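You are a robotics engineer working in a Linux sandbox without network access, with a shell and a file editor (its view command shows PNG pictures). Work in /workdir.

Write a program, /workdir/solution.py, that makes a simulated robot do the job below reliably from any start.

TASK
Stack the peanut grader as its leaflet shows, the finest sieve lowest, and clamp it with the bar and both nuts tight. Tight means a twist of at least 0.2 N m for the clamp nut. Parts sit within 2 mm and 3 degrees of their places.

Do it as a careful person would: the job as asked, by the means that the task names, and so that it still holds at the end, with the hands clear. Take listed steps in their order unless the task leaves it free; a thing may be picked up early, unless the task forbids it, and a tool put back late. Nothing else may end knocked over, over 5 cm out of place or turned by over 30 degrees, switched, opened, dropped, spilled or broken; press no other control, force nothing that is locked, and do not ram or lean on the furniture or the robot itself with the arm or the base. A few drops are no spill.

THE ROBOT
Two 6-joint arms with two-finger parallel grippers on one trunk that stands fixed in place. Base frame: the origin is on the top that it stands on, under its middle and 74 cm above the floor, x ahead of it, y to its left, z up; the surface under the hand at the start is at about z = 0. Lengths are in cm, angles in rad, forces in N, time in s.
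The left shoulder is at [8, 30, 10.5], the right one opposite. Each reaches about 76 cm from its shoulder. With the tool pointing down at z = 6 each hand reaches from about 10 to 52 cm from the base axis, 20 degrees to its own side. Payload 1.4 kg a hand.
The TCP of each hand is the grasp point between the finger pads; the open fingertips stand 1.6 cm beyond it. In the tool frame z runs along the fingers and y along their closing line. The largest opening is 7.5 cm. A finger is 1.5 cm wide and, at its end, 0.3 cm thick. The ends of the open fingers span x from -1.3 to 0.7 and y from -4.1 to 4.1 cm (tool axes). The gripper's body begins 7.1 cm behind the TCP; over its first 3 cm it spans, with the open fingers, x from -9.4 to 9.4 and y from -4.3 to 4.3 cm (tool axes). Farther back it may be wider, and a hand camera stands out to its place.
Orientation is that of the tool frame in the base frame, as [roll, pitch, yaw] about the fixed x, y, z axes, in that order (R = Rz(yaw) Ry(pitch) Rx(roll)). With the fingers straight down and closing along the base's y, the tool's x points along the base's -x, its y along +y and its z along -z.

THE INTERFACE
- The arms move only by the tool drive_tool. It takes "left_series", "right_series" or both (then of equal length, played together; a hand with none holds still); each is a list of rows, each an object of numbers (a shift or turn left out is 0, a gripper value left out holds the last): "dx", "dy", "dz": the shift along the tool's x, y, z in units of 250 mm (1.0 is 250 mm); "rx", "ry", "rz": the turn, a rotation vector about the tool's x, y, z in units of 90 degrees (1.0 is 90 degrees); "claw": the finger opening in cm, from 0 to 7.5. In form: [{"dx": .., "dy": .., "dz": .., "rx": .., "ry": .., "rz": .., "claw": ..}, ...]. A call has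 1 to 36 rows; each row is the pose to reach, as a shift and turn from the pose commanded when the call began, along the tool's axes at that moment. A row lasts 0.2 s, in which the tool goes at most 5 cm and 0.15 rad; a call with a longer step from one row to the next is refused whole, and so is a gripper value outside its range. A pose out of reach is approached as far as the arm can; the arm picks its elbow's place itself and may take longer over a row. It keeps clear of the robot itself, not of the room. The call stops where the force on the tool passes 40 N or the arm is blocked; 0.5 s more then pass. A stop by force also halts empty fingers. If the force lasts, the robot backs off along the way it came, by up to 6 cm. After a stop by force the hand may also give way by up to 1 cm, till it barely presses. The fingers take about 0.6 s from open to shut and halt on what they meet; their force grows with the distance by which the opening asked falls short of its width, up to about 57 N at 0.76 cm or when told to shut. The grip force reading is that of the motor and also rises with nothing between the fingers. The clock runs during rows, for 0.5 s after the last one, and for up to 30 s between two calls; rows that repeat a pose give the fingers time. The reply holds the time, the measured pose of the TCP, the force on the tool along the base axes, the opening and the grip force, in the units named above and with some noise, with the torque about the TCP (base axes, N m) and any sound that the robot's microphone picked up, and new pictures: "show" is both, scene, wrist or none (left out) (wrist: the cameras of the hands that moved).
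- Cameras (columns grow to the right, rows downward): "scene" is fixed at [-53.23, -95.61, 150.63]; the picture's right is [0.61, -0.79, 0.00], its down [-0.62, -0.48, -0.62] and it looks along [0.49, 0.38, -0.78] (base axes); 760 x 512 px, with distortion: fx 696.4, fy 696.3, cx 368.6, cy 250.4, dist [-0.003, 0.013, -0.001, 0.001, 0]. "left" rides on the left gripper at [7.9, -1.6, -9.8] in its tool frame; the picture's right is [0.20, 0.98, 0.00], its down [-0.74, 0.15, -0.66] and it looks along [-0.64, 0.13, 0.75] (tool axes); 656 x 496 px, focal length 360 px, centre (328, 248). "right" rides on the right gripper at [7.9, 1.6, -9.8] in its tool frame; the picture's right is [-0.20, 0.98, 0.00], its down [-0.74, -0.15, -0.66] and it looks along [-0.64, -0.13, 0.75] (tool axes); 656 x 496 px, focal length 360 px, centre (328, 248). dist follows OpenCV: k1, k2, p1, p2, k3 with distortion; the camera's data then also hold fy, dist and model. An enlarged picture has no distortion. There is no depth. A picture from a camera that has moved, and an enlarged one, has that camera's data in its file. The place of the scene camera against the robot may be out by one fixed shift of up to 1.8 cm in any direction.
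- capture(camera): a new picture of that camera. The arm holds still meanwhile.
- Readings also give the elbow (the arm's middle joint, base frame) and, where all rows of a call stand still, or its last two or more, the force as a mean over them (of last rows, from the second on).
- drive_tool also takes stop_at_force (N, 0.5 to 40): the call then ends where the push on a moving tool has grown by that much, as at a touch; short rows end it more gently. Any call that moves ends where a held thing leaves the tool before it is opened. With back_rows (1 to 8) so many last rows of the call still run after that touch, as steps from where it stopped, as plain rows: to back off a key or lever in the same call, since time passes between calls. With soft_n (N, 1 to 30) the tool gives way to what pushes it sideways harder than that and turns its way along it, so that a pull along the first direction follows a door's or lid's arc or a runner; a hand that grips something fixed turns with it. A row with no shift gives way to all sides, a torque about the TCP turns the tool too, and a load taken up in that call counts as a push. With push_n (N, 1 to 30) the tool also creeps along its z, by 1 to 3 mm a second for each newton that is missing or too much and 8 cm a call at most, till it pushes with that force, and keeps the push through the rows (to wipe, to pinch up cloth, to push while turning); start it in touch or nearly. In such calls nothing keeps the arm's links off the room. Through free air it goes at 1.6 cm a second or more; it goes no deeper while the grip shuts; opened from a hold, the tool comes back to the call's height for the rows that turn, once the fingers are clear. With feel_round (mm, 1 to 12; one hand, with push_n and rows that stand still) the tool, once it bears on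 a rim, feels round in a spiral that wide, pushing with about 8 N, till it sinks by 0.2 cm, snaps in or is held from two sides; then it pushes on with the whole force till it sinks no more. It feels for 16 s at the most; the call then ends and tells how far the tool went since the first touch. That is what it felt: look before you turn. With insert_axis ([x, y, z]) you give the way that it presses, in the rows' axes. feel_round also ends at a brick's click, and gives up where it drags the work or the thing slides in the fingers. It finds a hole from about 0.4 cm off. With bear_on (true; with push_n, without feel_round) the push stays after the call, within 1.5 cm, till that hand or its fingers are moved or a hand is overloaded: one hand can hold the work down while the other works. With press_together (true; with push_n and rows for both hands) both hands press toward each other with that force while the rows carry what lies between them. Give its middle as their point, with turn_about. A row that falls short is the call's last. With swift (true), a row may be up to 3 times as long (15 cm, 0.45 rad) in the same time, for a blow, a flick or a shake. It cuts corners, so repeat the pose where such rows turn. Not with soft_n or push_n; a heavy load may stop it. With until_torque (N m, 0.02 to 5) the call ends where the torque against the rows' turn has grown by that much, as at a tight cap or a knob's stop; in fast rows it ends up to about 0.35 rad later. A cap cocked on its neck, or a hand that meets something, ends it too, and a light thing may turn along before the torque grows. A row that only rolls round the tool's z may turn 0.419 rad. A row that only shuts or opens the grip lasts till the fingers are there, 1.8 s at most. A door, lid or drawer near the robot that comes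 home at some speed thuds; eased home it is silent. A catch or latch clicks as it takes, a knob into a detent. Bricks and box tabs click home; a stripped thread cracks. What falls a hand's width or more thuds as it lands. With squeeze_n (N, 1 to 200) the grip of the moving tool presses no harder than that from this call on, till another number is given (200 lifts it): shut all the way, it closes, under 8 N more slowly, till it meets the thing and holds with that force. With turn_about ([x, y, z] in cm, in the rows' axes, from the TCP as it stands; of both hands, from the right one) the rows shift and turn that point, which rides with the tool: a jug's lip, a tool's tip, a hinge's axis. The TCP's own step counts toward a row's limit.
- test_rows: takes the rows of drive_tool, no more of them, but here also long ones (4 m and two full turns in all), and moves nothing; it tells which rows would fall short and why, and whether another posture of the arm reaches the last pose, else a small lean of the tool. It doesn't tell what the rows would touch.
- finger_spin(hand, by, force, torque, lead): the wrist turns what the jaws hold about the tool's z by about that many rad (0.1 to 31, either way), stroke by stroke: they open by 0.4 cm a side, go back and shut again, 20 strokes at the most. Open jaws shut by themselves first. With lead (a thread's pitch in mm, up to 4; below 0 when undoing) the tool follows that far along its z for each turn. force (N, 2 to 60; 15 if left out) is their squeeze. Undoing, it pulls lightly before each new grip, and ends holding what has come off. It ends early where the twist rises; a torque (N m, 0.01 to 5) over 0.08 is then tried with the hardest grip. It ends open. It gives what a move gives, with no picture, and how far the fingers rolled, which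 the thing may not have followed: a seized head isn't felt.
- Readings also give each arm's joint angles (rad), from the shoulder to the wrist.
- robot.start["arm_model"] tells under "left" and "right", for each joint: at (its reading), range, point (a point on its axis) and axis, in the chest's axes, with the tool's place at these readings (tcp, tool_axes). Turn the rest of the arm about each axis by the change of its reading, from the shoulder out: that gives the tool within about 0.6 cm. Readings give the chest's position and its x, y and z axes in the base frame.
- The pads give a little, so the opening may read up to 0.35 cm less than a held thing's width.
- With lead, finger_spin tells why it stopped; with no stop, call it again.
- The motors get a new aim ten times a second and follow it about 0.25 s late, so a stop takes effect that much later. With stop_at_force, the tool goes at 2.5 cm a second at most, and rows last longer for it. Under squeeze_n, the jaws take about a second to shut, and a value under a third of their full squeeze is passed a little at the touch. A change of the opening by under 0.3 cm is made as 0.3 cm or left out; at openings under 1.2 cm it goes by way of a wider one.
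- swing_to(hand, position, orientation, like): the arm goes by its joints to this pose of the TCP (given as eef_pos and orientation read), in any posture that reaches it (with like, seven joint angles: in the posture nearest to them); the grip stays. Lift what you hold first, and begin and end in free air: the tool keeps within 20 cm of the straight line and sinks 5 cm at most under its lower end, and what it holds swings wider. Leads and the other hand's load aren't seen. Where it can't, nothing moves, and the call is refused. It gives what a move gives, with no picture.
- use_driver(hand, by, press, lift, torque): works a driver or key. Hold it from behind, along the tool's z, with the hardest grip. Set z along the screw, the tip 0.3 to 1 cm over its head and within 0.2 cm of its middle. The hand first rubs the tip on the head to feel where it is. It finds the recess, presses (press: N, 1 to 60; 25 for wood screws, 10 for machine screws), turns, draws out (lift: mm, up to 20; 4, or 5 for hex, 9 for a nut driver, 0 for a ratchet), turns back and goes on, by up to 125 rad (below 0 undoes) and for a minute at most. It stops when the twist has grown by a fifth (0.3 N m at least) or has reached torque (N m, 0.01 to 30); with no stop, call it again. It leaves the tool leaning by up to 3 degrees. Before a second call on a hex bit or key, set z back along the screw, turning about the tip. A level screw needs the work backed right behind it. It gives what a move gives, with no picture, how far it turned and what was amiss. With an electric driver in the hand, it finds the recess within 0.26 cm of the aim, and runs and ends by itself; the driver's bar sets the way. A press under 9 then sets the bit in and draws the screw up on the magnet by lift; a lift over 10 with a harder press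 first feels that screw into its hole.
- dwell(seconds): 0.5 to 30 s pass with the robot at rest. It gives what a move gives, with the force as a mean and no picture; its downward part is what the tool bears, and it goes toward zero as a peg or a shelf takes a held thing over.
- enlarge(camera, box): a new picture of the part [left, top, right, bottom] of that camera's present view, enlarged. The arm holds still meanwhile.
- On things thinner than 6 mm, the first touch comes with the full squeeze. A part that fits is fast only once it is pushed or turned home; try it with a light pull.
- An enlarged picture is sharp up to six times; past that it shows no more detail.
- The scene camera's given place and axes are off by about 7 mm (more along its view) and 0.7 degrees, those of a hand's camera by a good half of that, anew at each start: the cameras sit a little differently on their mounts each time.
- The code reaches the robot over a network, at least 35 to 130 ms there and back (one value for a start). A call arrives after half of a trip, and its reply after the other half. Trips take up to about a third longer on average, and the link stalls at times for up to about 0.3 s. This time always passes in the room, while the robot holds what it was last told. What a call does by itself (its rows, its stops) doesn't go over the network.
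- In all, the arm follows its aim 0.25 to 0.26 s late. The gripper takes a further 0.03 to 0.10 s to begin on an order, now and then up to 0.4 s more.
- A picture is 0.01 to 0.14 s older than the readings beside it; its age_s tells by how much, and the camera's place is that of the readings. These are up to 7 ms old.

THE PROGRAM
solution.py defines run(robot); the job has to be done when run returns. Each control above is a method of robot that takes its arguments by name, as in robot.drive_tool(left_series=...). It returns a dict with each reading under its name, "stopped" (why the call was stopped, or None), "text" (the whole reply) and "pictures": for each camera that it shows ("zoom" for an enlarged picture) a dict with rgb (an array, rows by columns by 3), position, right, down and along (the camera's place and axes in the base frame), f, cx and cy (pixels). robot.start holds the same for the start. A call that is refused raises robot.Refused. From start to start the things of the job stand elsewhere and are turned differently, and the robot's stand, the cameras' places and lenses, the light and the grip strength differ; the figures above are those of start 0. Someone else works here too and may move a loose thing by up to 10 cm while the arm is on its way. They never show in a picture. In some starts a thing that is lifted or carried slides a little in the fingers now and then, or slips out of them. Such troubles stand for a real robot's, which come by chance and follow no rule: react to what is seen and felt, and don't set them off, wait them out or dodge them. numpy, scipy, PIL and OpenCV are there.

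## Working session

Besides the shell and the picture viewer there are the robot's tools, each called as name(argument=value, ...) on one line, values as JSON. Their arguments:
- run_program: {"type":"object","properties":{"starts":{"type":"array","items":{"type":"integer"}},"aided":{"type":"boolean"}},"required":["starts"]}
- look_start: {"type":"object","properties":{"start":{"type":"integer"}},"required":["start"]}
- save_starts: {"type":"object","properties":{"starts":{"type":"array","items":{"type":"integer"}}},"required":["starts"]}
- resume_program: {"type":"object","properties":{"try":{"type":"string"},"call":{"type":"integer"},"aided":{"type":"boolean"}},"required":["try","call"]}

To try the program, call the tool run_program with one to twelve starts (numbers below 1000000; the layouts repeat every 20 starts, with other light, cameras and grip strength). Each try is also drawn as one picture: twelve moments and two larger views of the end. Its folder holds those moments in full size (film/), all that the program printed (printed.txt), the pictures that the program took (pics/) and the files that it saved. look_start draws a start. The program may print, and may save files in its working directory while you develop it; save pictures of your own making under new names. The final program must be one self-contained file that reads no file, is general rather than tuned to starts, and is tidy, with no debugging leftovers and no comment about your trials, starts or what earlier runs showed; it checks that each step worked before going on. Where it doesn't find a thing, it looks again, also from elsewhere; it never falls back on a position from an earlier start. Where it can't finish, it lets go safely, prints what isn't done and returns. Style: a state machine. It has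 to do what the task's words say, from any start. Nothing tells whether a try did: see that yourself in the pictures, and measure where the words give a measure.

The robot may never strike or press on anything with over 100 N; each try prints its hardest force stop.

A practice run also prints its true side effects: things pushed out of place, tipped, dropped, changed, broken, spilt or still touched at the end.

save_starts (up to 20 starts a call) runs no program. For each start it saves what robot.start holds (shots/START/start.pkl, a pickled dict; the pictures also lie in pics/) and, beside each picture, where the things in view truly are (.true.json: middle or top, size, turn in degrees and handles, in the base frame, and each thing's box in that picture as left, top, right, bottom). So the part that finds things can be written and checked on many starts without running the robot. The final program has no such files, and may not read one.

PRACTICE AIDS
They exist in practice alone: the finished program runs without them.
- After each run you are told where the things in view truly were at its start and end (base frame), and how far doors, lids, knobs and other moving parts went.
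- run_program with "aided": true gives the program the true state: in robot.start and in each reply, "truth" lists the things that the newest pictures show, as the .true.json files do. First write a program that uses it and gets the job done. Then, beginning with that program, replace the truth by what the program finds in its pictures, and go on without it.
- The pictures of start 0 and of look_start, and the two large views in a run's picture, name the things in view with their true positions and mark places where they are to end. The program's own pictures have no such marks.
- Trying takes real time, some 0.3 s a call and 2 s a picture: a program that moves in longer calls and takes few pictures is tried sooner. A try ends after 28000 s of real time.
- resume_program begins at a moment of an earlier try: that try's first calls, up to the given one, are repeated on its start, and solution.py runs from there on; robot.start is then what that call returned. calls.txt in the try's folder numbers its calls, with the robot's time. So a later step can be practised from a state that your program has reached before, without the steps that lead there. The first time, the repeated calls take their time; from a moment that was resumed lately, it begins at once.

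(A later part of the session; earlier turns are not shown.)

```bash
cd /workdir; cat src/60_arm* src/70_eyes*
```

```text
# ---------------------------------------------------------------------------------------------------
# Driving the arms

FRICTION = np.array([0.006, 0.022, 0.02, 0.026, 0.019, 0.017])
SQUEEZE = 200


class Arm:
    """One arm. Its joints are soft, so commands lead the wanted angles by what friction holds back."""

    def __init__(self, robot, hand):
        self.robot, self.hand, self.reply = robot, hand, robot.start
        picture = robot.start["pictures"][hand]
        self.given_mount = inverse(self.reading) @ camera_pose(picture)
        self.mount, self.offsets = self.given_mount, np.zeros(6)
        self.gains = white_balance(picture["rgb"])
        self.lag = np.array([-FRICTION, FRICTION])
        self.command = None
        self.load = None

    @property
    def reading(self):
        rot = Rotation.from_euler("xyz", self.reply[self.hand + "_orientation"]).as_matrix()
        return pose(rot, self.reply[self.hand + "_eef_pos"])

    @property
    def joints(self):
        return joints_for(self.hand, self.reading)

    @property
    def tool(self):
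        """Where the tool truly is, as far as the calibration knows."""
        return forward(self.hand, self.joints + self.offsets)

    @property
    def opening(self):
        return self.reply[self.hand + "_opening"]

    @property
    def twist(self):
        """The torque on the tool about the vertical."""
        return self.reply[self.hand + "_wrist_torque"][2]

    def commanded(self):
        """The commanded pose; where that is unknown, the arm is first told to stay as it is."""
        if self.command is None:
            here, keys = self.reading, ("_eef_pos", "_orientation", "_joint angles")
            position, orientation, like = (list(self.reply[self.hand + key]) for key in keys)
            try:
                self.reply = self.robot.swing_to(hand=self.hand, position=position, orientation=orientation, like=like)
            except self.robot.Refused:
                pass
            self.command = here
        return self.command

    def send(self, commands, claw=None, **options):
        commands = through(self.commanded(), commands, 4.5, 0.14)
        for first in range(0, len(commands), 36):
            batch = commands[first:first + 36]
            steps = offset(np.eye(4), inverse(self.command) @ batch) / ([25] * 3 + [np.pi / 2] * 3)
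            rows = [dict(zip(("dx", "dy", "dz", "rx", "ry", "rz"), step.tolist())) for step in steps]
            if claw is not None:
                rows[0]["claw"] = float(claw)
            self.reply = self.robot.drive_tool(**{self.hand + "_series": rows}, **options)
            self.command = batch[-1]
            if self.reply["stopped"] or "out of reach" in self.reply["text"]:
                self.command = None
                raise Trouble(f"the {self.hand} hand was stopped ({self.reply['stopped'] or 'out of reach'})")

    def follow(self, tools, free=True):
        """Move through true tool poses. In free air, the friction is learnt from where the joints come to rest."""
        push = joints_for(self.hand, self.commanded()) - self.joints
        held, run, commands = self.joints, np.zeros(6), []
        for aim in joints_for(self.hand, np.asarray(tools)) - self.offsets:
            change = np.where(np.abs(aim - held) > 0.0015, aim - held, 0)
            push = np.where(change == 0, 0.5 * push, np.where(change > 0, self.lag[1], self.lag[0]))
            run, held = np.where(run * change > 0, run, 0) + change, held + change
            commands.append(np.clip(held + push, JOINT_LOW + 0.01, JOINT_HIGH - 0.01))
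        self.send(forward(self.hand, np.array(commands + commands[-1:] * 2)))
        if free:
            if norm(self.tool[:3, 3] - tools[-1][:3, 3]) > 2.0:
                raise Trouble(f"the {self.hand} hand is held back")
            observed = commands[-1] - self.joints
            for lag, sign in zip(self.lag, (-1, 1)):
                sound = (sign * run > 0.012) & (np.abs(observed - sign * FRICTION) < FRICTION)
                lag[sound] += 0.5 * (observed - lag)[sound]

    def line(self, goal, shift=1.5, free=True):
        self.follow(straight(self.tool, goal, shift), free)

    def settle(self, goal, tolerance=0.07, tries=5):
        """Creep up on a pose in free air. A twitch of the last joint makes the arm take even the smallest step."""
        aim = joints_for(self.hand, goal) - self.offsets
        for _ in range(tries):
            error = offset(self.tool, goal)
            if norm(error[:3] * [1, 1, 0.5]) < tolerance and norm(error[3:]) < 0.003 + tolerance / 10:
                break
            short = aim - self.joints
            push = joints_for(self.hand, self.commanded()) - self.joints
            lag = np.where(short > 0, self.lag[1], self.lag[0])
            push = np.where(np.abs(short) > 0.0017, np.where(push / lag > 0.7, push, 0.7 * lag) + 0.75 * short, 0.6 * push)
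            twitch = np.copysign(0.022, push) * (np.arange(6) == 5)
            self.send(forward(self.hand, self.joints + np.array([push, push - twitch, push])))

    def relax(self):
        """Stop pushing: command the pose that the arm has."""
        self.send([self.reading])

    def open(self, opening):
        if abs(self.opening - opening) > 0.25:
            self.send([self.commanded()] * 2, claw=opening, squeeze_n=SQUEEZE)

    def shut(self, squeeze=SQUEEZE):
        self.send([self.commanded()] * 2, claw=0, squeeze_n=squeeze)

    def shot(self, picture, masked=True):
        tool = self.tool
        shot = Shot(picture, tool @ self.mount, self.gains)
        shot.arm, shot.joints = self, self.joints
        for hull in gripper_hulls(self.opening) if masked else ():
            shot.blank_hull(apply(tool, hull), 5)
        return shot

    def look(self):
        self.send([self.commanded()], show="wrist")
        return self.shot(self.reply["pictures"][self.hand])


class Calibration:
    """A Kalman filter over each arm's joint offsets and camera mount, and the stand's place and turn."""

    def __init__(self, world):
        self.world = world
        self.state = np.zeros(27)
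        self.covariance = np.diag(np.square(([0.03] * 6 + [0.35] * 3 + [0.009] * 3) * 2 + [1, 1, 1]))

    @staticmethod
    def part(arm):
        return slice(0, 12) if arm.hand == "left" else slice(12, 24)

    def tool(self, shot, state):
        return forward(shot.arm.hand, shot.joints + state[..., self.part(shot.arm)][..., :6])

    def camera(self, shot, state):
        return self.tool(shot, state) @ nudged(shot.arm.given_mount, state[..., self.part(shot.arm)][..., 6:])

    @staticmethod
    def stand(state):
        return flat(state[..., 24], state[..., 25], BOARD_TOP, state[..., 26])

    def reset_stand(self, frame, shift, yaw):
        """Start anew from a guess at the stand's pose."""
        self.state[24:] = *frame[:2, 3], bearing(frame[:3, 0])
        self.covariance[24:], self.covariance[:, 24:] = 0, 0
        self.covariance[24:, 24:] = np.diag(np.square([shift, shift, yaw]))
        self.publish()

    def loosen(self, shift, yaw):
        """Allow for the stand having been pushed a little."""
        self.covariance[24:, 24:] += np.diag(np.square([shift, shift, yaw]))

    def linearised(self, shot, expected, seen, state):
        """The misfit between a frame that the state expects and the camera saw, its slopes, and the joints' play."""
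        states = state + 1e-5 * np.vstack([np.zeros(27), np.eye(27)])
        misfits = offset(expected(states), self.camera(shot, states) @ inverse(shot.camera) @ seen)
        slopes = (misfits[1:] - misfits[0]).T / 1e-5
        joints = slopes[:, self.part(shot.arm)][:, :6]
        return misfits[0], slopes, joints @ joints.T * 0.003 ** 2 + spread(0.04, 0.04, 0.15, 0.15)

    def doubt(self, shot):
        """The covariance of the stand's pose as a shot would show it."""
        _, slopes, play = self.linearised(shot, self.stand, self.stand(self.state), self.state)
        return slopes @ self.covariance @ slopes.T + play

    def observe(self, shot, expected, fit):
        state = self.state
        for _ in range(3):
            misfit, slopes, play = self.linearised(shot, expected, fit.frame, state)
            gain = self.covariance @ slopes.T @ np.linalg.inv(slopes @ self.covariance @ slopes.T + play + 2 * fit.covariance)
            state = self.state - gain @ (misfit + slopes @ (self.state - state))
        self.state, self.covariance = state, self.covariance - gain @ slopes @ self.covariance
        self.publish()

    def publish(self):
        world = self.world
        for arm in world.arms.values():
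            own = self.state[self.part(arm)]
            arm.offsets, arm.mount = own[:6], nudged(arm.given_mount, own[6:])
        if "stand" in world.things:
            change = self.stand(self.state) @ inverse(world.things["stand"])
            for name in ["stand"] + world.built:
                world.things[name] = change @ world.things[name]
# ---------------------------------------------------------------------------------------------------
# Finding and measuring things

VIEWS = 3


def is_sound(fit, matched=0.45, seen=0.2):
    return fit.matched > matched and fit.seen > seen and fit.evidence > 0.55 * fit.seen


def best_of(fits):
    return max((fit for fit in fits if fit is not None), key=lambda fit: fit.merit, default=None)


class Eyes:
    """Keeps the world's things up to date from the three cameras."""

    def __init__(self, robot, world):
        self.robot, self.world = robot, world
        self.calibration = Calibration(world)
        picture = robot.start["pictures"]["scene"]
        self.scene_camera, self.scene_gains = camera_pose(picture), white_balance(picture["rgb"])

    def without_robot(self, shot):
        """Blank the arms in a shot; a hand's own gripper is blanked already."""
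        for arm in self.world.arms.values():
            links, gripper = arm_balls(arm.hand, arm.joints + arm.offsets, arm.opening)
            shot.blank_balls(links if arm is shot.arm else np.vstack([links, gripper]))
        return shot

    def overview(self, count=2):
        """The work area from the scene camera, put together from count by count enlarged pictures."""
        whole = self.robot.start["pictures"]["scene"]
        size = np.array(whole["rgb"].shape[1::-1])
        middle, half = self.area()
        corners = np.column_stack(grid(*np.transpose([middle - half, middle + half]), [0, 5]))
        pixels = np.clip(Shot(whole, self.scene_camera, self.scene_gains).pixels(corners), 0, size)
        span = size * np.clip((np.ptp(pixels, axis=0) / size).max(), 0.4, 1)
        first, tile = np.clip((pixels.min(0) + pixels.max(0) - span) / 2, 0, size - span), span / count
        tiles = [[self.robot.enlarge(camera="scene", box=np.r_[corner, corner + tile].tolist())["pictures"]["zoom"]
                  for corner in (first + tile * [column, row] for column in range(count))] for row in range(count)]
        rgb = np.vstack([np.hstack([picture["rgb"] for picture in row]) for row in tiles])
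        return self.without_robot(Shot(tiles[0][0] | {"rgb": rgb}, self.scene_camera, self.scene_gains))

    def area(self):
        """The middle and the half sides of the rectangle in which things may lie."""
        if "board" not in self.world.things:
            return WORK_MIDDLE, WORK_HALF
        return np.array([WORK_MIDDLE[0], self.world.things["board"][1, 3]]), np.array([WORK_HALF[0], 49.0])

    def recall(self, shots):
        """The shots, with their cameras where the calibration now puts them."""
        for shot in shots:
            shot.camera = self.calibration.camera(shot, self.calibration.state)
        return shots

    def calibrate_mount(self, arm, picture):
        shapes = {"fingers": finger_shape(arm.opening)}
        shot = arm.shot(picture, masked=False)
        fit = locate(shot, {"fingers": arm.tool}, ["fingers"], spread(0.45, 0.45, 0.7, 0.7), shapes=shapes)
        if fit.matched > 0.5:
            self.calibration.observe(shot, lambda state: self.calibration.tool(shot, state), fit)

    def find_stand(self, shots):
        """Find the stand anywhere in the shots, and learn from all that show it."""
        fits = {}
        for shot in shots:
            guesses = scan([shot], "stand", WORK_MIDDLE + [4, 0], (14, 35), BOARD_TOP, 3)
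            fits[shot] = best_of(self.fit_stand(shot, {"stand": guess}) for guess in guesses)
        shots = sorted((shot for shot in shots if fits[shot] is not None), key=lambda shot: -fits[shot].merit)
        if not shots or not is_sound(fits[shots[0]], 0.55, 0.4):
            raise Trouble("the stand is not in sight")
        frame = fits[shots[0]].frame
        self.world.things["stand"] = flat(*frame[:2, 3], BOARD_TOP, bearing(frame[:3, 0]))
        self.calibration.reset_stand(frame, 5.0, 8 * DEG)
        for shot in shots:
            self.learn_stand(*self.recall([shot]), may_have_moved=False)

    def fit_stand(self, shot, scene):
        """Fit the stand, with what is built on it, from a rough guess."""
        names, fits = list(scene), []
        for doubt in (spread(1.5, 1.2, 2.5, 5), spread(0.7, 0.7, 2, 3)):
            fits.append(locate(shot, scene | self.carried(shot.arm), names, doubt))
            scene = {name: fits[-1].frame @ inverse(scene["stand"]) @ scene[name] for name in names}
        return best_of(fits)

    def see_stand(self, shot):
        """Fit the stand, with what is built on it, where it is expected."""
        scene = self.world.things | self.carried(shot.arm)
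        names = [name for name in ["stand"] + self.world.built
                 if name not in NUTS and shot.shows(apply(scene[name], SHAPES[name].edges[0][:, :3])).mean() > 0.2]
        if "stand" not in names:
            scene["posts"], names = scene.pop("stand"), ["posts"] + names
        return locate(shot, scene, names, 2 * self.calibration.doubt(shot) + spread(0.1, 0.05, 0.2, 0.4))

    def seek_stand(self, shot, may_have_moved):
        """Look for the stand all round the place where it was thought to be."""
        things, calibration = self.world.things, self.calibration
        stand, fits = things["stand"], []
        for guess in [stand] + scan([shot], "stand", stand[:2, 3], (14, 14), BOARD_TOP):
            guess = flat(*guess[:3, 3], bearing(stand[:3, 0]) + wrap(offset(stand, guess)[5], np.pi))
            fits.append(self.fit_stand(shot, {name: guess @ inverse(stand) @ things[name] for name in ["stand"] + self.world.built}))
        fit = best_of(fits)
        if not is_sound(fit, 0.55):
            return None
        step = offset(stand, fit.frame)
        if step @ np.linalg.solve(calibration.doubt(shot) + fit.covariance, step) > 30:
            if not may_have_moved:
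                return None
            calibration.reset_stand(fit.frame, 3.0, 5 * DEG)
        return fit

    def learn_stand(self, shot, seek=True, may_have_moved=True):
        """Take the stand from a hand camera's shot; gives its pose as that shot shows it, or None."""
        fit = self.see_stand(shot)
        if not is_sound(fit, seen=0.1):
            fit = self.seek_stand(shot, may_have_moved) if seek or fit.seen > 0.35 else None
        if fit is None:
            return None
        arm, mount = shot.arm, shot.arm.mount
        self.calibration.observe(shot, self.calibration.stand, fit)
        if arm.load is not None:
            arm.load.frame = arm.mount @ inverse(mount) @ arm.load.frame
        old, shot.camera = shot.camera, self.calibration.camera(shot, self.calibration.state)
        return shot.camera @ inverse(old) @ fit.frame

    def find_board(self, shots):
        """Find the board under the stand, and fit it in one shot after another."""
        things = self.world.things
        guesses = scan(self.recall(shots), "board", things["stand"][:2, 3], (14, 21), 0.0, 1)
        if not guesses:
            raise Trouble("the board is not in sight")
        things["board"], doubt = guesses[0], spread(1.5, 0.01, 0.01, 1.5)
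        for shot in shots[::-1]:
            fit = locate(shot, things, ["board"], doubt + spread(0.2, 0.15, 0.15, 0.3))
            if is_sound(fit, 0.4, 0.03):
                things["board"], doubt = flat(*fit.frame[:2, 3], 0, bearing(fit.frame[:3, 0])), fit.covariance

    def align_scene_camera(self, shot):
        """Correct the scene camera's pose by board and stand, which the hands have measured; gives whether that worked."""
        for doubt in (spread(1.5, 1.5, 0.9, 0.9), spread(0.6, 0.6, 0.3, 0.3)):
            fit = locate(shot, self.world.things, ["board", "stand"], doubt, shot.camera)
            if is_sound(fit, 0.3):
                self.scene_camera = shot.camera = shot.camera @ inverse(fit.frame) @ shot.camera
        return is_sound(fit, 0.3)

    @staticmethod
    def carried(arm):
        return {} if arm.load is None else {arm.load.name: arm.tool @ arm.load.frame}

    def resting(self, name, frame, doubt=1.5):
        """The poses in which a thing may lie at about this place: flat, or leaning on the board's edge."""
        shape, board = SHAPES[name], self.world.things["board"]
        gap = edge_gap(board, frame[:3, 3])
        x, y, yaw = *frame[:2, 3], bearing(frame[:3, 0])
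        poses = [flat(x, y, BOARD_TOP if gap > -1 else 0, yaw)]
        if -shape.radius < gap < doubt and name not in NUTS:
            within = apply(inverse(board), frame[:3, 3])[:2]
            axis = (BOARD_HALF - np.abs(within)).argmin()
            out = board[:3, axis] * np.sign(within[axis])
            out = out if shape.round else frame[:3, 0] * np.sign(out @ frame[:3, 0])
            poses.append(pose(upright(UP + 0.2 * out) @ turn(2, yaw), [x, y, 0.19 * shape.radius if shape.round else 1.1]))
        return poses

    def verify(self, name, frame, shots, doubt):
        """Fit a guess in the shots that show it best; the scores are those of all these shots together."""
        shape, scene = SHAPES[name], self.world.things
        clear = {shot: clarity(shot, apply(frame, shape.balls[:, :3])).mean() for shot in shots}
        views = sorted((shot for shot in shots if clear[shot] > 0.05), key=lambda shot: -clear[shot])[:VIEWS]
        fits = []
        for shot in views[:1] + views:
            pivot = pose(frame[:3, :3], centre_of(name, frame))
            fit = locate(shot, scene | {name: frame}, [name], doubt, pivot)
            fit.frame = fit.frame @ inverse(pivot) @ frame
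            if not fits or is_sound(fit) and fit.merit > best_of(fits).merit:
                frame = fit.frame
            fits.append(fit)
            doubt = np.minimum(doubt, spread(0.2 + 0.04 * shape.radius, 0.3, 4, 4))
        if not fits:
            return Fit(np.zeros(6), doubt, -1.0, 0.0, 0.0, frame)
        best, shares = best_of(fits[1:]), np.array([fit.seen for fit in fits[1:]]) + 1e-6
        matched = np.average([fit.matched for fit in fits[1:]], weights=shares)
        evidence = sum(fit.evidence for fit in fits[1:]) / shares.sum() * shares.max()
        return replace(best, evidence=evidence, matched=matched, seen=shares.max())

    def search(self, name, shots, middle, half, heights=None):
        """The best fit of a loose part that lies flat, or in any way at one of some heights; or None."""
        shape = SHAPES[name]
        if heights is None:
            guesses = [(frame, spread(0.2 + 0.1 * shape.radius, 0.2, 1 + 3 * (slant(frame) > 0), 0.01 if shape.round else 4))
                       for guess in scan(shots, name, middle, half, 0.0, 6, world=self.world) for frame in self.resting(name, guess)]
        else:
            guesses = [(frame, spread(0.2 * shape.radius, 0.2 * shape.radius, 10, 10))
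                       for z in heights for frame in scan(shots, name, middle, half, z, 10, True, self.world)]
        fits = [self.verify(name, frame, shots, doubt) for frame, doubt in guesses]
        self.debug = fits
        fits = [fit for fit in fits if is_sound(fit, 0.5, 0.3) and fit.evidence > 1.05 * fit.seen and self.world.is_open(name, fit.frame)]
        return max(fits, key=lambda fit: fit.merit / (fit.seen + 0.3), default=None)

    def spot(self, name, shots, middle, half, heights=(0.0,)):
        """Search shots for a loose part and note its place; gives whether it was found."""
        self.world.things.pop(name, None)
        fit = self.search(name, shots, middle, half)
        if fit is None or name in NUTS and fit.matched < 0.68:
            fit = best_of([fit, self.search(name, shots, middle, half, heights)])
        if fit is not None:
            self.world.things[name] = fit.frame
        return fit is not None

    def review(self, shot):
        """Follow up loose parts that the shot no longer shows in their places; gives whether any had moved."""
        things, moved = self.world.things, False
        for name in PARTS:
            if name in self.world.built or name not in things or things[name][2, 3] > 2 * BOARD_TOP:
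                continue
            old = locate(shot, things, [name], spread(0.7, 0.3, 1, 0.01 if SHAPES[name].round else 3))
            if old.seen > 0.5 and not is_sound(old, 0.6):
                new = self.search(name, [shot], things[name][:2, 3], (14, 14))
                if new is not None and is_sound(new, 0.6) and new.merit > old.merit + 0.6:
                    things[name], moved = new.frame, True
        return moved

    def measure(self, name, shot):
        """A close look at a part before it is gripped; gives whether it is there."""
        things, shape = self.world.things, SHAPES[name]
        frame = things[name]
        yaw = 0.01 if shape.round and slant(frame) < TUMBLED else 4

        def near(guess):
            return locate(shot, things | {name: guess}, [name], spread(0.7, 0.3, 1 if slant(guess) < 2 * DEG else 4, yaw))

        fit = near(frame)
        if frame[2, 3] < 2 * BOARD_TOP and slant(frame) < TUMBLED and edge_gap(things["board"], frame[:3, 3]) < shape.radius + 1:
            rests = self.resting(name, fit.frame, 0.6) if is_sound(fit, 0.55) else self.resting(name, frame)
            plausible = [fit] if slant(fit.frame) < 4 * DEG or len(rests) > 1 else []
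            fit = best_of([near(rest) for rest in rests] + plausible)
        if not is_sound(fit, 0.55, 0.4):
            fit = best_of([fit, locate(shot, things, [name], spread(1.3, 0.8, 7, yaw))])
        if name in NUTS and not is_sound(fit, 0.8, 0.4):
            fit = best_of([fit, self.search(name, [shot], frame[:2, 3], (7, 7), [0.0])])
        if is_sound(fit, 0.45, 0.3):
            things[name] = fit.frame
        return is_sound(fit, 0.45, 0.3)

    def in_hand(self, arm, shot):
        """Measure how the load lies in the fingers; gives whether it was seen there."""
        name = arm.load.name
        tool = shot.camera @ inverse(arm.mount)
        frame = tool @ clamped(arm.load)
        grip = pose(frame[:3, :3], apply(tool, np.array([0, 0, 0.8])))
        axes = np.kron(np.eye(2), tool[:3, :3])
        fits = []
        for scale in (0.3, 1, 3, 4, 5, 6, 7)[not arm.load.measured:]:
            slack = np.array([0.15, 0.02, 0.15, 0.4 * DEG, 1.8 * DEG, 0.4 * DEG]) * scale + [0, 0.02, 0, 0.4 * DEG, 0, 0.4 * DEG]
            fits.append(locate(shot, self.world.things | {name: frame}, [name], axes @ np.diag(slack ** 2) @ axes.T, grip))
            if is_sound(fits[-1], 0.7 if scale >= 1 else 0.78):
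                break
        fit = best_of(fits)
        if is_sound(fit):
            arm.load = Load(name, inverse(tool) @ fit.frame @ inverse(grip) @ frame, True)
        return is_sound(fit)

    def placed(self, name, shot, stand, expected):
        """A part's pose on the stand, in the stand's axes, from a shot that shows the stand at that pose; or None."""
        change = stand @ inverse(self.world.things["stand"])
        scene = {other: change @ frame for other, frame in self.world.things.items()} | {name: stand @ expected}
        yaw = 0.01 if SHAPES[name].round else 2
        fit = locate(shot, scene, [name], spread(0.2, 0.2, 1.5, yaw))
        if not is_sound(fit, 0.7):
            fit = best_of([fit, locate(shot, scene, [name], spread(0.6, 0.6, 5, 3 * yaw))])
        return inverse(stand) @ fit.frame if is_sound(fit, 0.45) else None
```

```bash
cd /workdir; sed -n 1,290p src/80_job.py
```

```text
# ---------------------------------------------------------------------------------------------------
# The job, as a state machine: each state is a method that gives the next state

NESTING = RING_HEIGHT - SKIRT
NUT_SEAT = SHOULDER + BAR_HEIGHT
NUT_SQUEEZES = (30, 42, SQUEEZE)
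SLIP_TWIST, TIGHT_TWIST, LEAST_TWIST = 0.16, 0.36, 0.27
MOST_TROUBLES, MOST_SETBACKS, MOST_STROKES = 25, 14, 150
WIDTHS = {"lid": (2.2, 3.0), "bar": (1.9, 2.7), **{name: (2.2, 3.1) for name in NUTS},
          **{name: (0.12, 0.9) for name in STACK[:-1]}}


@dataclass
class Spin:
    """How the turning of a nut stands.

    Idles are the twists read at the ends of easy strokes; drift is how the nut seems to move along a stroke.
    """
    stroke: Stroke
    idles: list = None
    nut: np.ndarray = None
    drift: np.ndarray = None
    count: int = 0
    slips: int = 0


class Job:
    def __init__(self, robot):
        self.robot = robot
        self.world = World()
        self.world.arms = {hand: Arm(robot, hand) for hand in SIDE}
        self.eyes = Eyes(robot, self.world)
        self.shots = []
        self.name = None
        self.plan = None
        self.tight = []
        self.setbacks = {}
        self.calibrated = False
        self.target = None
        self.trouble = None
        self.troubles = 0
        self.last_seen = None
        self.spin = None
        self.strokes = 0

    def work(self):
        state = self.lift_hands
        while state is not None:
            try:
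                state = state()
            except (Trouble, self.robot.Refused) as trouble:
                self.trouble, state = trouble, self.recover

    # ----- shared moves

    def travel(self, arm, goal, want=2.5):
        self.make_way(arm)
        arm.follow(self.world.route(arm, goal, want))

    def is_parked(self, arm):
        return norm(offset(arm.tool, rest_pose(self.world, arm))[:3]) < 6

    def park(self, arm):
        if not self.is_parked(arm):
            arm.follow(self.world.route(arm, rest_pose(self.world, arm), 3.0))

    def park_both(self):
        for arm in sorted(self.world.arms.values(), key=lambda arm: abs(arm.tool[1, 3])):
            self.park(arm)

    def make_way(self, arm):
        for other in self.world.arms.values():
            if other is not arm:
                self.park(other)

    def view(self, arm, target, nearest, farthest, merit):
        """Take a picture of a point from the pose that merit likes best; None if the arm can't see it."""
        self.make_way(arm)
        tools = view_poses(self.world, arm, target, nearest, farthest, arm.opening)
        if len(tools) == 0:
            return None
        self.travel(arm, tools[np.argmax(merit(tools))], 3.0)
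        return self.eyes.without_robot(arm.look())

    def sweep(self, middle, half, count, shots=()):
        """Pictures of a rectangle from the hands' cameras that make up for what the shots at hand lack."""
        places = vector(*grid(*(np.linspace(centre - reach, centre + reach, 15) for centre, reach in zip(middle, half))), BOARD_TOP)
        self.park_both()
        taken = []
        for arm, tool in plan_sweep(self.world, places, shots, count):
            self.travel(arm, tool, 3.0)
            taken.append(self.eyes.without_robot(arm.look()))
        return taken

    # ----- getting to know the place

    def lift_hands(self):
        """Raise the hands straight up till they are above the posts; they lean as the wrists' ranges need it."""
        for arm in self.world.arms.values():
            self.eyes.calibrate_mount(arm, self.robot.start["pictures"][arm.hand])
            x, y, z, heading, lean, roll = to_params(arm.tool)
            heights = np.linspace(z, max(z, 28.0), 12)
            arm.open(2.0)
            arm.follow(from_params(vector(x, y, heights, heading, np.maximum(lean, (heights - 13) * 2.5 * DEG), roll)))
        return self.survey

    def survey(self):
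        """Look round from above for the stand and the board."""
        self.shots = self.sweep(WORK_MIDDLE, (13, 42), 6)
        self.eyes.find_stand(self.shots)
        self.eyes.find_board(self.shots)
        return self.calibrate

    def calibrate(self):
        """Let each hand's camera see the stand from several sides, till its joint offsets are known."""
        things = self.world.things
        for arm in self.world.arms.values():
            used = []

            def merit(tools):
                joints = joints_for(arm.hand, tools)
                fresh = np.min([norm(joints - old) for old in used] + [np.full(len(tools), 1.3)], axis=0)
                return fresh - 0.15 * norm(joints - arm.joints) - 9 * (len(used) < 1) * (tools[:, 2, 3] < 24)

            for _ in range(9):
                shot = self.view(arm, things["stand"][:3, 3] + 4 * UP, 22, 38, merit)
                if shot is not None and self.eyes.learn_stand(shot) is not None:
                    used.append(shot.joints)
                    self.shots.append(shot)
                if len(used) == 4:
                    break
            else:
                raise Trouble(f"the {arm.hand} camera does not find the stand")
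        self.calibrated = True
        return self.take_stock

    def take_stock(self):
        """Find the board exactly, and every part, in the pictures so far and in some that fill their gaps."""
        eyes = self.eyes
        shots = eyes.recall(self.shots)
        shots += self.sweep(self.world.things["board"][:2, 3] - [4, 0], BOARD_HALF[::-1] + 5, 6, shots)
        self.park_both()
        eyes.find_board(shots)
        eyes.align_scene_camera(eyes.overview())
        for name in SIEVES + ("lid", "pan", "bar") + NUTS:
            eyes.spot(name, shots, *eyes.area())
        self.shots = []
        return self.choose

    # ----- picking a part up

    def choose(self):
        """Take up the first piece of the job that is not done yet."""
        for self.name in PARTS:
            if self.name not in self.world.built:
                self.park_both()
                self.eyes.review(self.eyes.overview(1))
                return self.reach if self.name in self.world.things else self.find
            if self.name in NUTS and self.name not in self.tight:
                return self.take_nut
        return self.finish

    def find(self):
        """Look for the part round the place where it was last, then everywhere."""
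        world, eyes, name = self.world, self.eyes, self.name
        world.things.pop(name, None)
        areas = [(*eyes.area(), 10)]
        if self.last_seen is not None:
            areas.insert(0, (self.last_seen[:2], (14, 14), 3))
        self.last_seen, shots = None, []
        heights = {0.0, 2.0} | {round(world.things[top][2, 3]) + 1.0 for top in world.built[-1:]}
        for middle, half, count in areas:
            shots += self.sweep(middle, half, count, shots)
            for other in PARTS:
                if other not in world.things and other != name:
                    eyes.spot(other, shots, middle, half)
            if eyes.spot(name, shots, middle, half, heights):
                return self.reach
        world.empty_places = []
        raise Trouble(f"the {name} is nowhere to be seen")

    def seats(self):
        """The poses in which the part may end, in the stand's axes."""
        things, name = self.world.things, self.name
        if name in STACK:
            level = STACK.index(name)
            below = apply(inverse(things["stand"]), things[STACK[level - 1] if level else "stand"][:3, 3])
            return [flat(*0.5 * below[:2], PLATE_TOP + NESTING * level)]
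        if name == "bar":
            return [flat(0, 0, SHOULDER)]
        taken = [apply(inverse(things["stand"]), things[nut][:3, 3])[0] for nut in NUTS if nut in self.world.built]
        return [flat(x, 0, NUT_SEAT) for x in (POST_X, -POST_X) if all(x * other < 0 for other in taken)]

    def grip(self):
        plan = self.plan
        frame, heading = self.world.things[plan.name], plan.heading
        if slant(frame) > TUMBLED:
            return tumbled_grip(frame, heading, plan.lean)
        if plan.name == "bar":
            headings = headings_for("bar", frame, 5)
            heading = headings[np.abs(wrap(headings - heading)).argmin()]
        return grip_pose(plan.name, frame, heading, plan.lean, plan.side)

    def reach(self):
        """Choose a grip, go above it and look whether the part lies as thought."""
        world, name = self.world, self.name
        stand, thought = world.things["stand"], world.things[name]
        self.park_both()
        if slant(thought) < TUMBLED:
            plan = plan_transfer(world, name, [stand @ seat for seat in self.seats()])
        elif name in NUTS:
            plan = plan_righting(world, name)
        else:
            raise Trouble(f"the {name} has fallen over")
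        self.plan, plan.goal = plan, inverse(stand) @ plan.goal
        plan.arm.open(grip_opening(name))
        self.travel(plan.arm, shifted(self.grip(), HOVER * UP))
        shot = plan.arm.look()
        if not self.eyes.measure(name, shot):
            world.empty_places.append((name, centre_of(name, thought)))
            self.note_setback()
            return self.reach if self.eyes.spot(name, [shot], thought[:2, 3], (14, 14)) else self.find
        self.eyes.review(shot)
        frame = world.things[name]
        rooms = world.clearance(plan.arm, shifted(self.grip(), DESCENT), grip_opening(name), touch=world.bearers(frame) | {name})
        if norm(frame[:3, 3] - thought[:3, 3]) > 1.5 or frame[:3, 2] @ thought[:3, 2] < np.cos(20 * DEG) or rooms.min() < 0:
            self.note_setback()
            return self.reach
        return self.grasp

    def grasp(self):
        """Close the fingers on the part, lift it and see how it lies in them."""
        world, name, arm = self.world, self.name, self.plan.arm
        grip = self.grip()
        arm.line(shifted(grip, 3.2 * UP))
        arm.settle(shifted(grip, 3.2 * UP), 0.15, 2)
        if not self.eyes.measure(name, arm.look()) or norm(offset(grip, self.grip())[:3]) > 1:
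            raise Trouble(f"the {name} has moved")
        grip = self.grip()
        arm.follow(through(arm.tool, shifted(grip, np.outer([2.4, 0.3, 0], UP)), 0.8))
        arm.shut(NUT_SQUEEZES[0] if name in NUTS else SQUEEZE)
        if not self.holds(arm):
            raise Trouble(f"the fingers missed the {name}")
        arm.load = Load(name, inverse(grip) @ world.things.pop(name))
        arm.line(shifted(arm.tool, (HOVER - 2) * UP))
        if not (self.holds(arm) and self.eyes.in_hand(arm, arm.look())):
            raise Trouble(f"the {name} is not in the hand")
        return self.carry

    def holds(self, arm):
        least, most = WIDTHS[self.name]
        return least < arm.opening < most

    # ----- putting it in its place

    def seat_tool(self, stand):
        return tool_for(self.plan.arm.load, stand @ self.plan.goal, self.plan.hold)

    def sight(self, sure=True):
        """Measure load and stand in one picture; gives the step from the load to its goal."""
        arm = self.plan.arm
        shot = arm.look()
        if not (self.holds(arm) and self.eyes.in_hand(arm, shot)):
            raise Trouble(f"the {self.name} is not in the hand")
        stand = self.eyes.learn_stand(shot, sure)
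        if stand is None and sure:
            raise Trouble("the stand is out of sight")
        self.target = self.seat_tool(self.world.things["stand"] if stand is None else stand)
        return offset(arm.tool @ arm.load.frame, self.target @ arm.load.frame)

    def carry(self):
        """Bring the part to where its way in begins."""
        world, plan, arm = self.world, self.plan, self.plan.arm
        stand = world.things["stand"]
        goal = stand @ plan.goal
        if plan.final and plan.name in NUTS:
            stroke = best_stroke(world, [arm], [plan.lean], shifted(goal, UP))
            self.spin, plan.hold = Spin(stroke), inverse(goal) @ stroke.tools(goal)[0]
        self.target = self.seat_tool(stand)
        shifts = approach(plan.name, arm.hand, self.target, plan.side, stand) if plan.final else np.outer([2.5, 0], UP)
        self.travel(arm, shifted(self.target, shifts[0]), 2.0)
        if not plan.final and plan.goal[2, 3] < SHOULDER / 2:
            return self.set_down
        self.sight(sure=False)
        if plan.final and plan.name in STACK:
            arm.follow(through(arm.tool, shifted(self.target, shifts[:-2]), 2.0))
        return self.align

    def gap(self):
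        """How far above its goal the load first meets something."""
```

```bash
cd /workdir; sed -n 291,560p src/80_job.py; cat src/90_run.py
```

```text
        if not self.plan.final:
            return 0.0
        return COLLAR if self.name == "pan" else SKIRT if self.name in STACK else POST_TOP - self.plan.goal[2, 3]

    def standing(self, error):
        """How far above its goal the load's highest side stands, given the step that would take it there."""
        return min(SHAPES[self.name].radius, POST_X) * norm(error[3:5]) - error[2]

    def align(self):
        """Hover just above the goal till the picture shows the part square over it, or the bar beside it."""
        arm, name = self.plan.arm, self.name
        on_studs = self.plan.final and name not in STACK
        hover = (self.gap() + 0.45) * UP + (on_studs and name == "bar") * beside(arm.hand, self.target)
        tolerance = 0.07 if on_studs and name in NUTS else 0.12
        for attempt in range(7):
            error = self.sight() + np.r_[hover, 0, 0, 0]
            if norm(error[:2]) < tolerance + 0.015 * attempt and abs(error[2]) < 0.25 and norm(error[3:]) < 1.2 * DEG:
                break
            if norm(error[:3]) > 0.4:
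                arm.line(shifted(self.target, hover), 0.6)
            arm.settle(shifted(self.target, hover), 0.05, 5)
        return self.lower if not on_studs else self.thread if name == "bar" else self.start_nut

    def lower(self):
        """Bring the part down onto its seat and check that it got there."""
        arm = self.plan.arm
        arm.line(shifted(self.target, -0.35 * UP), 0.3, free=False)
        self.eyes.calibration.loosen(0.05, 0.3 * DEG)
        if self.plan.final:
            self.plan.goal = flat(0, 0, self.plan.goal[2, 3])
        error = self.sight()
        if self.standing(error) > max(0.3, self.gap() - 0.12):
            return self.try_again(error)
        if self.name in STACK[1:] and norm(error[:2]) > 0.08:
            return self.centre
        arm.relax()
        return self.release

    def centre(self):
        """Hold a part that has gone in just off its seat, and bring it onto the stand's axis."""
        arm = self.plan.arm
        arm.line(shifted(self.target, 0.2 * UP), 0.3, free=False)
        for attempt in range(4):
            arm.settle(shifted(self.target, 0.2 * UP), 0.05, 5)
            error = self.sight()
            if norm(error[:2]) < 0.07 + 0.015 * attempt and error[2] > -0.4:
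                return self.release
        if error[2] < -0.4:
            return self.try_again(error)
        return self.release

    def try_again(self, error):
        """Lift a part that did not go in clear of its seat."""
        self.note_setback()
        rise = self.gap() + 0.9 + error[2] + SHAPES[self.name].radius * norm(error[3:5])
        self.plan.arm.line(shifted(self.plan.arm.tool, max(rise, 0.9) * UP), 0.5)
        return self.align

    def thread(self):
        """Move the bar over the studs and let it down in steps, as long as both its ends follow."""
        arm, gap = self.plan.arm, self.gap()
        for _ in range(3):
            above = shifted(self.target, (gap + 0.45) * UP)
            if norm(offset(arm.tool, above)[:3]) > 0.4:
                arm.line(above, 0.6)
            arm.settle(above, 0.05, 6)
            error = self.sight(sure=False)
            if norm(error[:2]) + POST_X * abs(error[5]) < 0.13:
                break
        self.eyes.calibration.loosen(0.05, 0.3 * DEG)
        for height in (gap - 0.55, gap - 1.1, 0.6, 0.0):
            arm.line(shifted(self.target, height * UP), 0.2, free=False)
            error = self.sight(sure=False)
            if self.standing(error) > max(height, 0.2) + 0.4:
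                return self.try_again(error)
        arm.relax()
        return self.release

    def set_down(self):
        self.plan.arm.line(shifted(self.target, -0.4 * UP), 0.6, free=False)
        self.plan.arm.relax()
        return self.release

    def let_go(self, arm):
        """Open the fingers and lift them off the part."""
        arm.open(release_opening(self.name))
        if arm.load is not None:
            self.world.things[arm.load.name], arm.load = arm.tool @ arm.load.frame, None
        arm.line(shifted(arm.tool, RETREAT * UP), 1.0)

    def release(self):
        """Let go and check how the part sits."""
        world, plan, name, arm = self.world, self.plan, self.name, self.plan.arm
        self.let_go(arm)
        shot = arm.look()
        if not plan.final:
            if slant(plan.goal) > 0.01:
                self.note_setback()
                world.things[name] = flat(*centre_of(name, world.things[name])[:2], BOARD_TOP)
            self.last_seen = world.things[name][:3, 3]
            return self.reach if self.eyes.measure(name, shot) else self.find
        expected = inverse(world.things["stand"]) @ world.things[name]
        seat = plan.goal @ flat(0, 0, (expected[2, 3] - NUT_SEAT) * (name in NUTS), bearing(expected[:3, 0]))
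        stand = self.eyes.learn_stand(shot)
        found = None if stand is None else self.eyes.placed(name, shot, stand, seat)
        if found is None:
            raise Trouble(f"the {name} is not where it was put")
        error = offset(seat, found)
        play = min(0.35, 0.22 + 0.05 * self.setbacks.get(name, 0)) if name in STACK[1:] else 0.35
        if norm(error[:2]) > play or abs(error[2]) > 0.25 or slant(found) > (10 if name in NUTS else 2.3) * DEG:
            world.things[name] = world.things["stand"] @ found
            self.note_setback()
            return self.reach
        world.things[name] = world.things["stand"] @ flat(*found[:2, 3], seat[2, 3], bearing(found[:3, 0]))
        world.built.append(name)
        return self.choose

    def note_setback(self):
        self.setbacks[self.name] = self.setbacks.get(self.name, 0) + 1
        if self.setbacks[self.name] > MOST_SETBACKS:
            raise Trouble(f"the {self.name} gave too much trouble")

    # ----- the nuts

    def start_nut(self):
        """Press the nut onto the stud's tip and, if it sinks onto it, give it its first stroke."""
        arm, stroke = self.plan.arm, self.spin.stroke
        pressed = shifted(self.target, (self.gap() - 0.6) * UP)
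        turning = orbit(pressed, self.target @ arm.load.frame, np.arange(0, stroke.last - stroke.first, -4 * DEG))
        arm.line(pressed, 0.2, free=False)
        arm.follow(turning[:4], free=False)
        self.eyes.calibration.loosen(0.05, 0.3 * DEG)
        error = self.sight()
        if -error[2] > self.gap() - 0.17 or norm(error[:2]) > 0.3:
            return self.try_again(error)
        arm.follow(turning[4:], free=False)
        arm.relax()
        return self.release

    def see_nut(self, arm):
        """The nut's pose on its stud as this hand's camera shows it; a nut that has come off is a trouble."""
        world, name = self.world, self.name
        shot = arm.look()
        stand = self.eyes.learn_stand(shot)
        if stand is None:
            raise Trouble("the stand is out of sight")
        x, _, height = apply(inverse(world.things["stand"]), world.things[name][:3, 3])
        found = self.eyes.placed(name, shot, stand, flat(np.sign(x) * POST_X, 0, height))
        if found is None or norm(found[:2, 3] - [np.sign(x) * POST_X, 0]) > 0.5:
            world.built.remove(name)
            raise Trouble(f"the {name} is not on its stud")
        seat = flat(np.sign(x) * POST_X, 0, max(NUT_SEAT, found[2, 3]))
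        world.things[name] = world.things["stand"] @ seat
        return stand @ seat

    def take_nut(self):
        """Bring the open fingers round the nut and go through a stroke with them, to learn its idle twist."""
        world = self.world
        self.park_both()
        stroke = best_stroke(world, world.arms.values(), LEANS[3:9], world.things[self.name])
        arm = stroke.arm
        arm.open(release_opening(self.name))
        self.travel(arm, shifted(stroke.tools(world.things[self.name])[0], 2.5 * UP), 2.0)
        arm.follow(through(arm.tool, shifted(stroke.tools(self.see_nut(arm))[0], np.outer([2, 0], UP)), 0.8))
        at_first = self.see_nut(arm)
        arm.follow(stroke.tools(at_first))
        idle = arm.twist
        at_last = self.see_nut(arm)
        self.spin = Spin(stroke, [idle], at_first, at_last[:3, 3] - at_first[:3, 3])
        arm.follow(stroke.tools(at_first)[::-1])
        return self.turn_nut

    def turn_nut(self):
        """One stroke. Near the seat it goes in pieces, with a harder grip after each slip, till the twist is enough."""
        spin, arm = self.spin, self.spin.stroke.arm
        self.strokes, spin.count = self.strokes + 1, spin.count + 1
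        if self.strokes > MOST_STROKES:
            self.trouble = f"the {self.name} does not get tight"
            return self.finish
        if spin.count % 3 == 0:
            spin.nut = self.see_nut(arm)
        standing, tools = self.world.things[self.name][2, 3] - BOARD_TOP - NUT_SEAT, spin.stroke.tools(spin.nut)
        tools = shifted(tools, np.outer(np.linspace(0, 1, len(tools)), spin.drift))
        pressed = shifted(tools, -min(0.45, 0.15 + 0.03 * spin.count) * (standing > 0.6) * UP)
        arm.settle(tools[0], 0.15, 3)
        tight, done = False, 0
        while done < len(tools) and not tight:
            if done == 0 or 0 < spin.slips < len(NUT_SQUEEZES):
                arm.shut(NUT_SQUEEZES[min(spin.slips, len(NUT_SQUEEZES) - 1)])
            if not self.holds(arm):
                raise Trouble(f"the fingers missed the {self.name}")
            piece = pressed[done:] if standing > 0.25 else pressed[done:done + 3]
            arm.follow(piece, free=False)
            done, twist = done + len(piece), arm.twist - np.median(spin.idles)
            spin.slips += twist > SLIP_TWIST
            tight = twist > (TIGHT_TWIST if spin.slips < len(NUT_SQUEEZES) + 3 else LEAST_TWIST)
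        if twist < SLIP_TWIST:
            spin.idles.append(arm.twist)
        arm.relax()
        arm.open(release_opening(self.name))
        self.eyes.calibration.loosen(0.03, 0.2 * DEG)
        if not tight:
            arm.follow(tools[::-1])
            return self.turn_nut
        self.see_nut(arm)
        if self.world.things[self.name][2, 3] - BOARD_TOP - NUT_SEAT > 0.2:
            raise Trouble(f"the {self.name} binds above its seat")
        self.tight.append(self.name)
        arm.line(shifted(arm.tool, 2.5 * UP))
        return self.choose

    # ----- troubles, and the end

    def recover(self):
        """After a trouble, go on with what is still held, or clear the hands and look for the part anew."""
        self.troubles += 1
        if self.troubles > MOST_TROUBLES:
            return self.finish if self.troubles < MOST_TROUBLES + 3 else self.report
        if not self.calibrated:
            return self.calibrate if "stand" in self.world.things else self.survey
        self.eyes.calibration.loosen(0.3, 2 * DEG)
        for arm in self.world.arms.values():
            if arm.load is not None and self.holds(arm) and self.eyes.in_hand(arm, arm.look()):
                self.rise(arm)
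                return self.carry
            if arm.load is not None:
                self.last_seen, arm.load = (arm.tool @ arm.load.frame)[:3, 3], None
                arm.open(release_opening(self.name))
                self.rise(arm)
                return self.find
        for arm in self.world.arms.values():
            if self.name is not None and not self.is_parked(arm):
                arm.open(release_opening(self.name))
                self.rise(arm)
        if self.name not in self.world.built and self.name in self.world.things:
            self.last_seen = self.world.things.pop(self.name)[:3, 3]
        return self.choose

    def rise(self, arm):
        """Lift the hand by as much as there is room for."""
        tools = shifted(arm.tool, np.outer(np.arange(0, 4.1, 0.5), UP))
        rooms = self.world.clearance(arm, tools, arm.opening, arm.load)
        count = np.argmin(np.r_[rooms >= min(rooms[0] - 0.3, 0.5), False])
        arm.follow(tools[:count:2], free=False)

    def finish(self):
        """Put down whatever is still held and take the hands clear."""
        for arm in self.world.arms.values():
            if arm.load is not None:
                name, hold = arm.load.name, inverse(arm.load.frame)
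                spots = np.array(free_spots(self.world, name, 20))
                tools = (spots[:, None] @ flat(0, 0, 0, np.arange(24) * np.pi / 12) @ hold).reshape(-1, 4, 4)
                tool = tools[self.world.clearance(arm, shifted(tools, 2.5 * UP), arm.opening, arm.load).argmax()]
                self.travel(arm, shifted(tool, 2.5 * UP), 2.0)
                arm.line(shifted(tool, -0.3 * UP), 0.6, free=False)
                arm.relax()
                self.let_go(arm)
        self.park_both()
        return self.report

    def report(self):
        undone = [f"the {name} is not in its place" for name in PARTS if name not in self.world.built]
        undone += [f"the {name} is not tight" for name in NUTS if name not in self.tight]
        print(f"Not done ({self.trouble}): {'; '.join(undone)}." if undone else "The grader is stacked and clamped.")
def run(robot):
    Job(robot).work()
```

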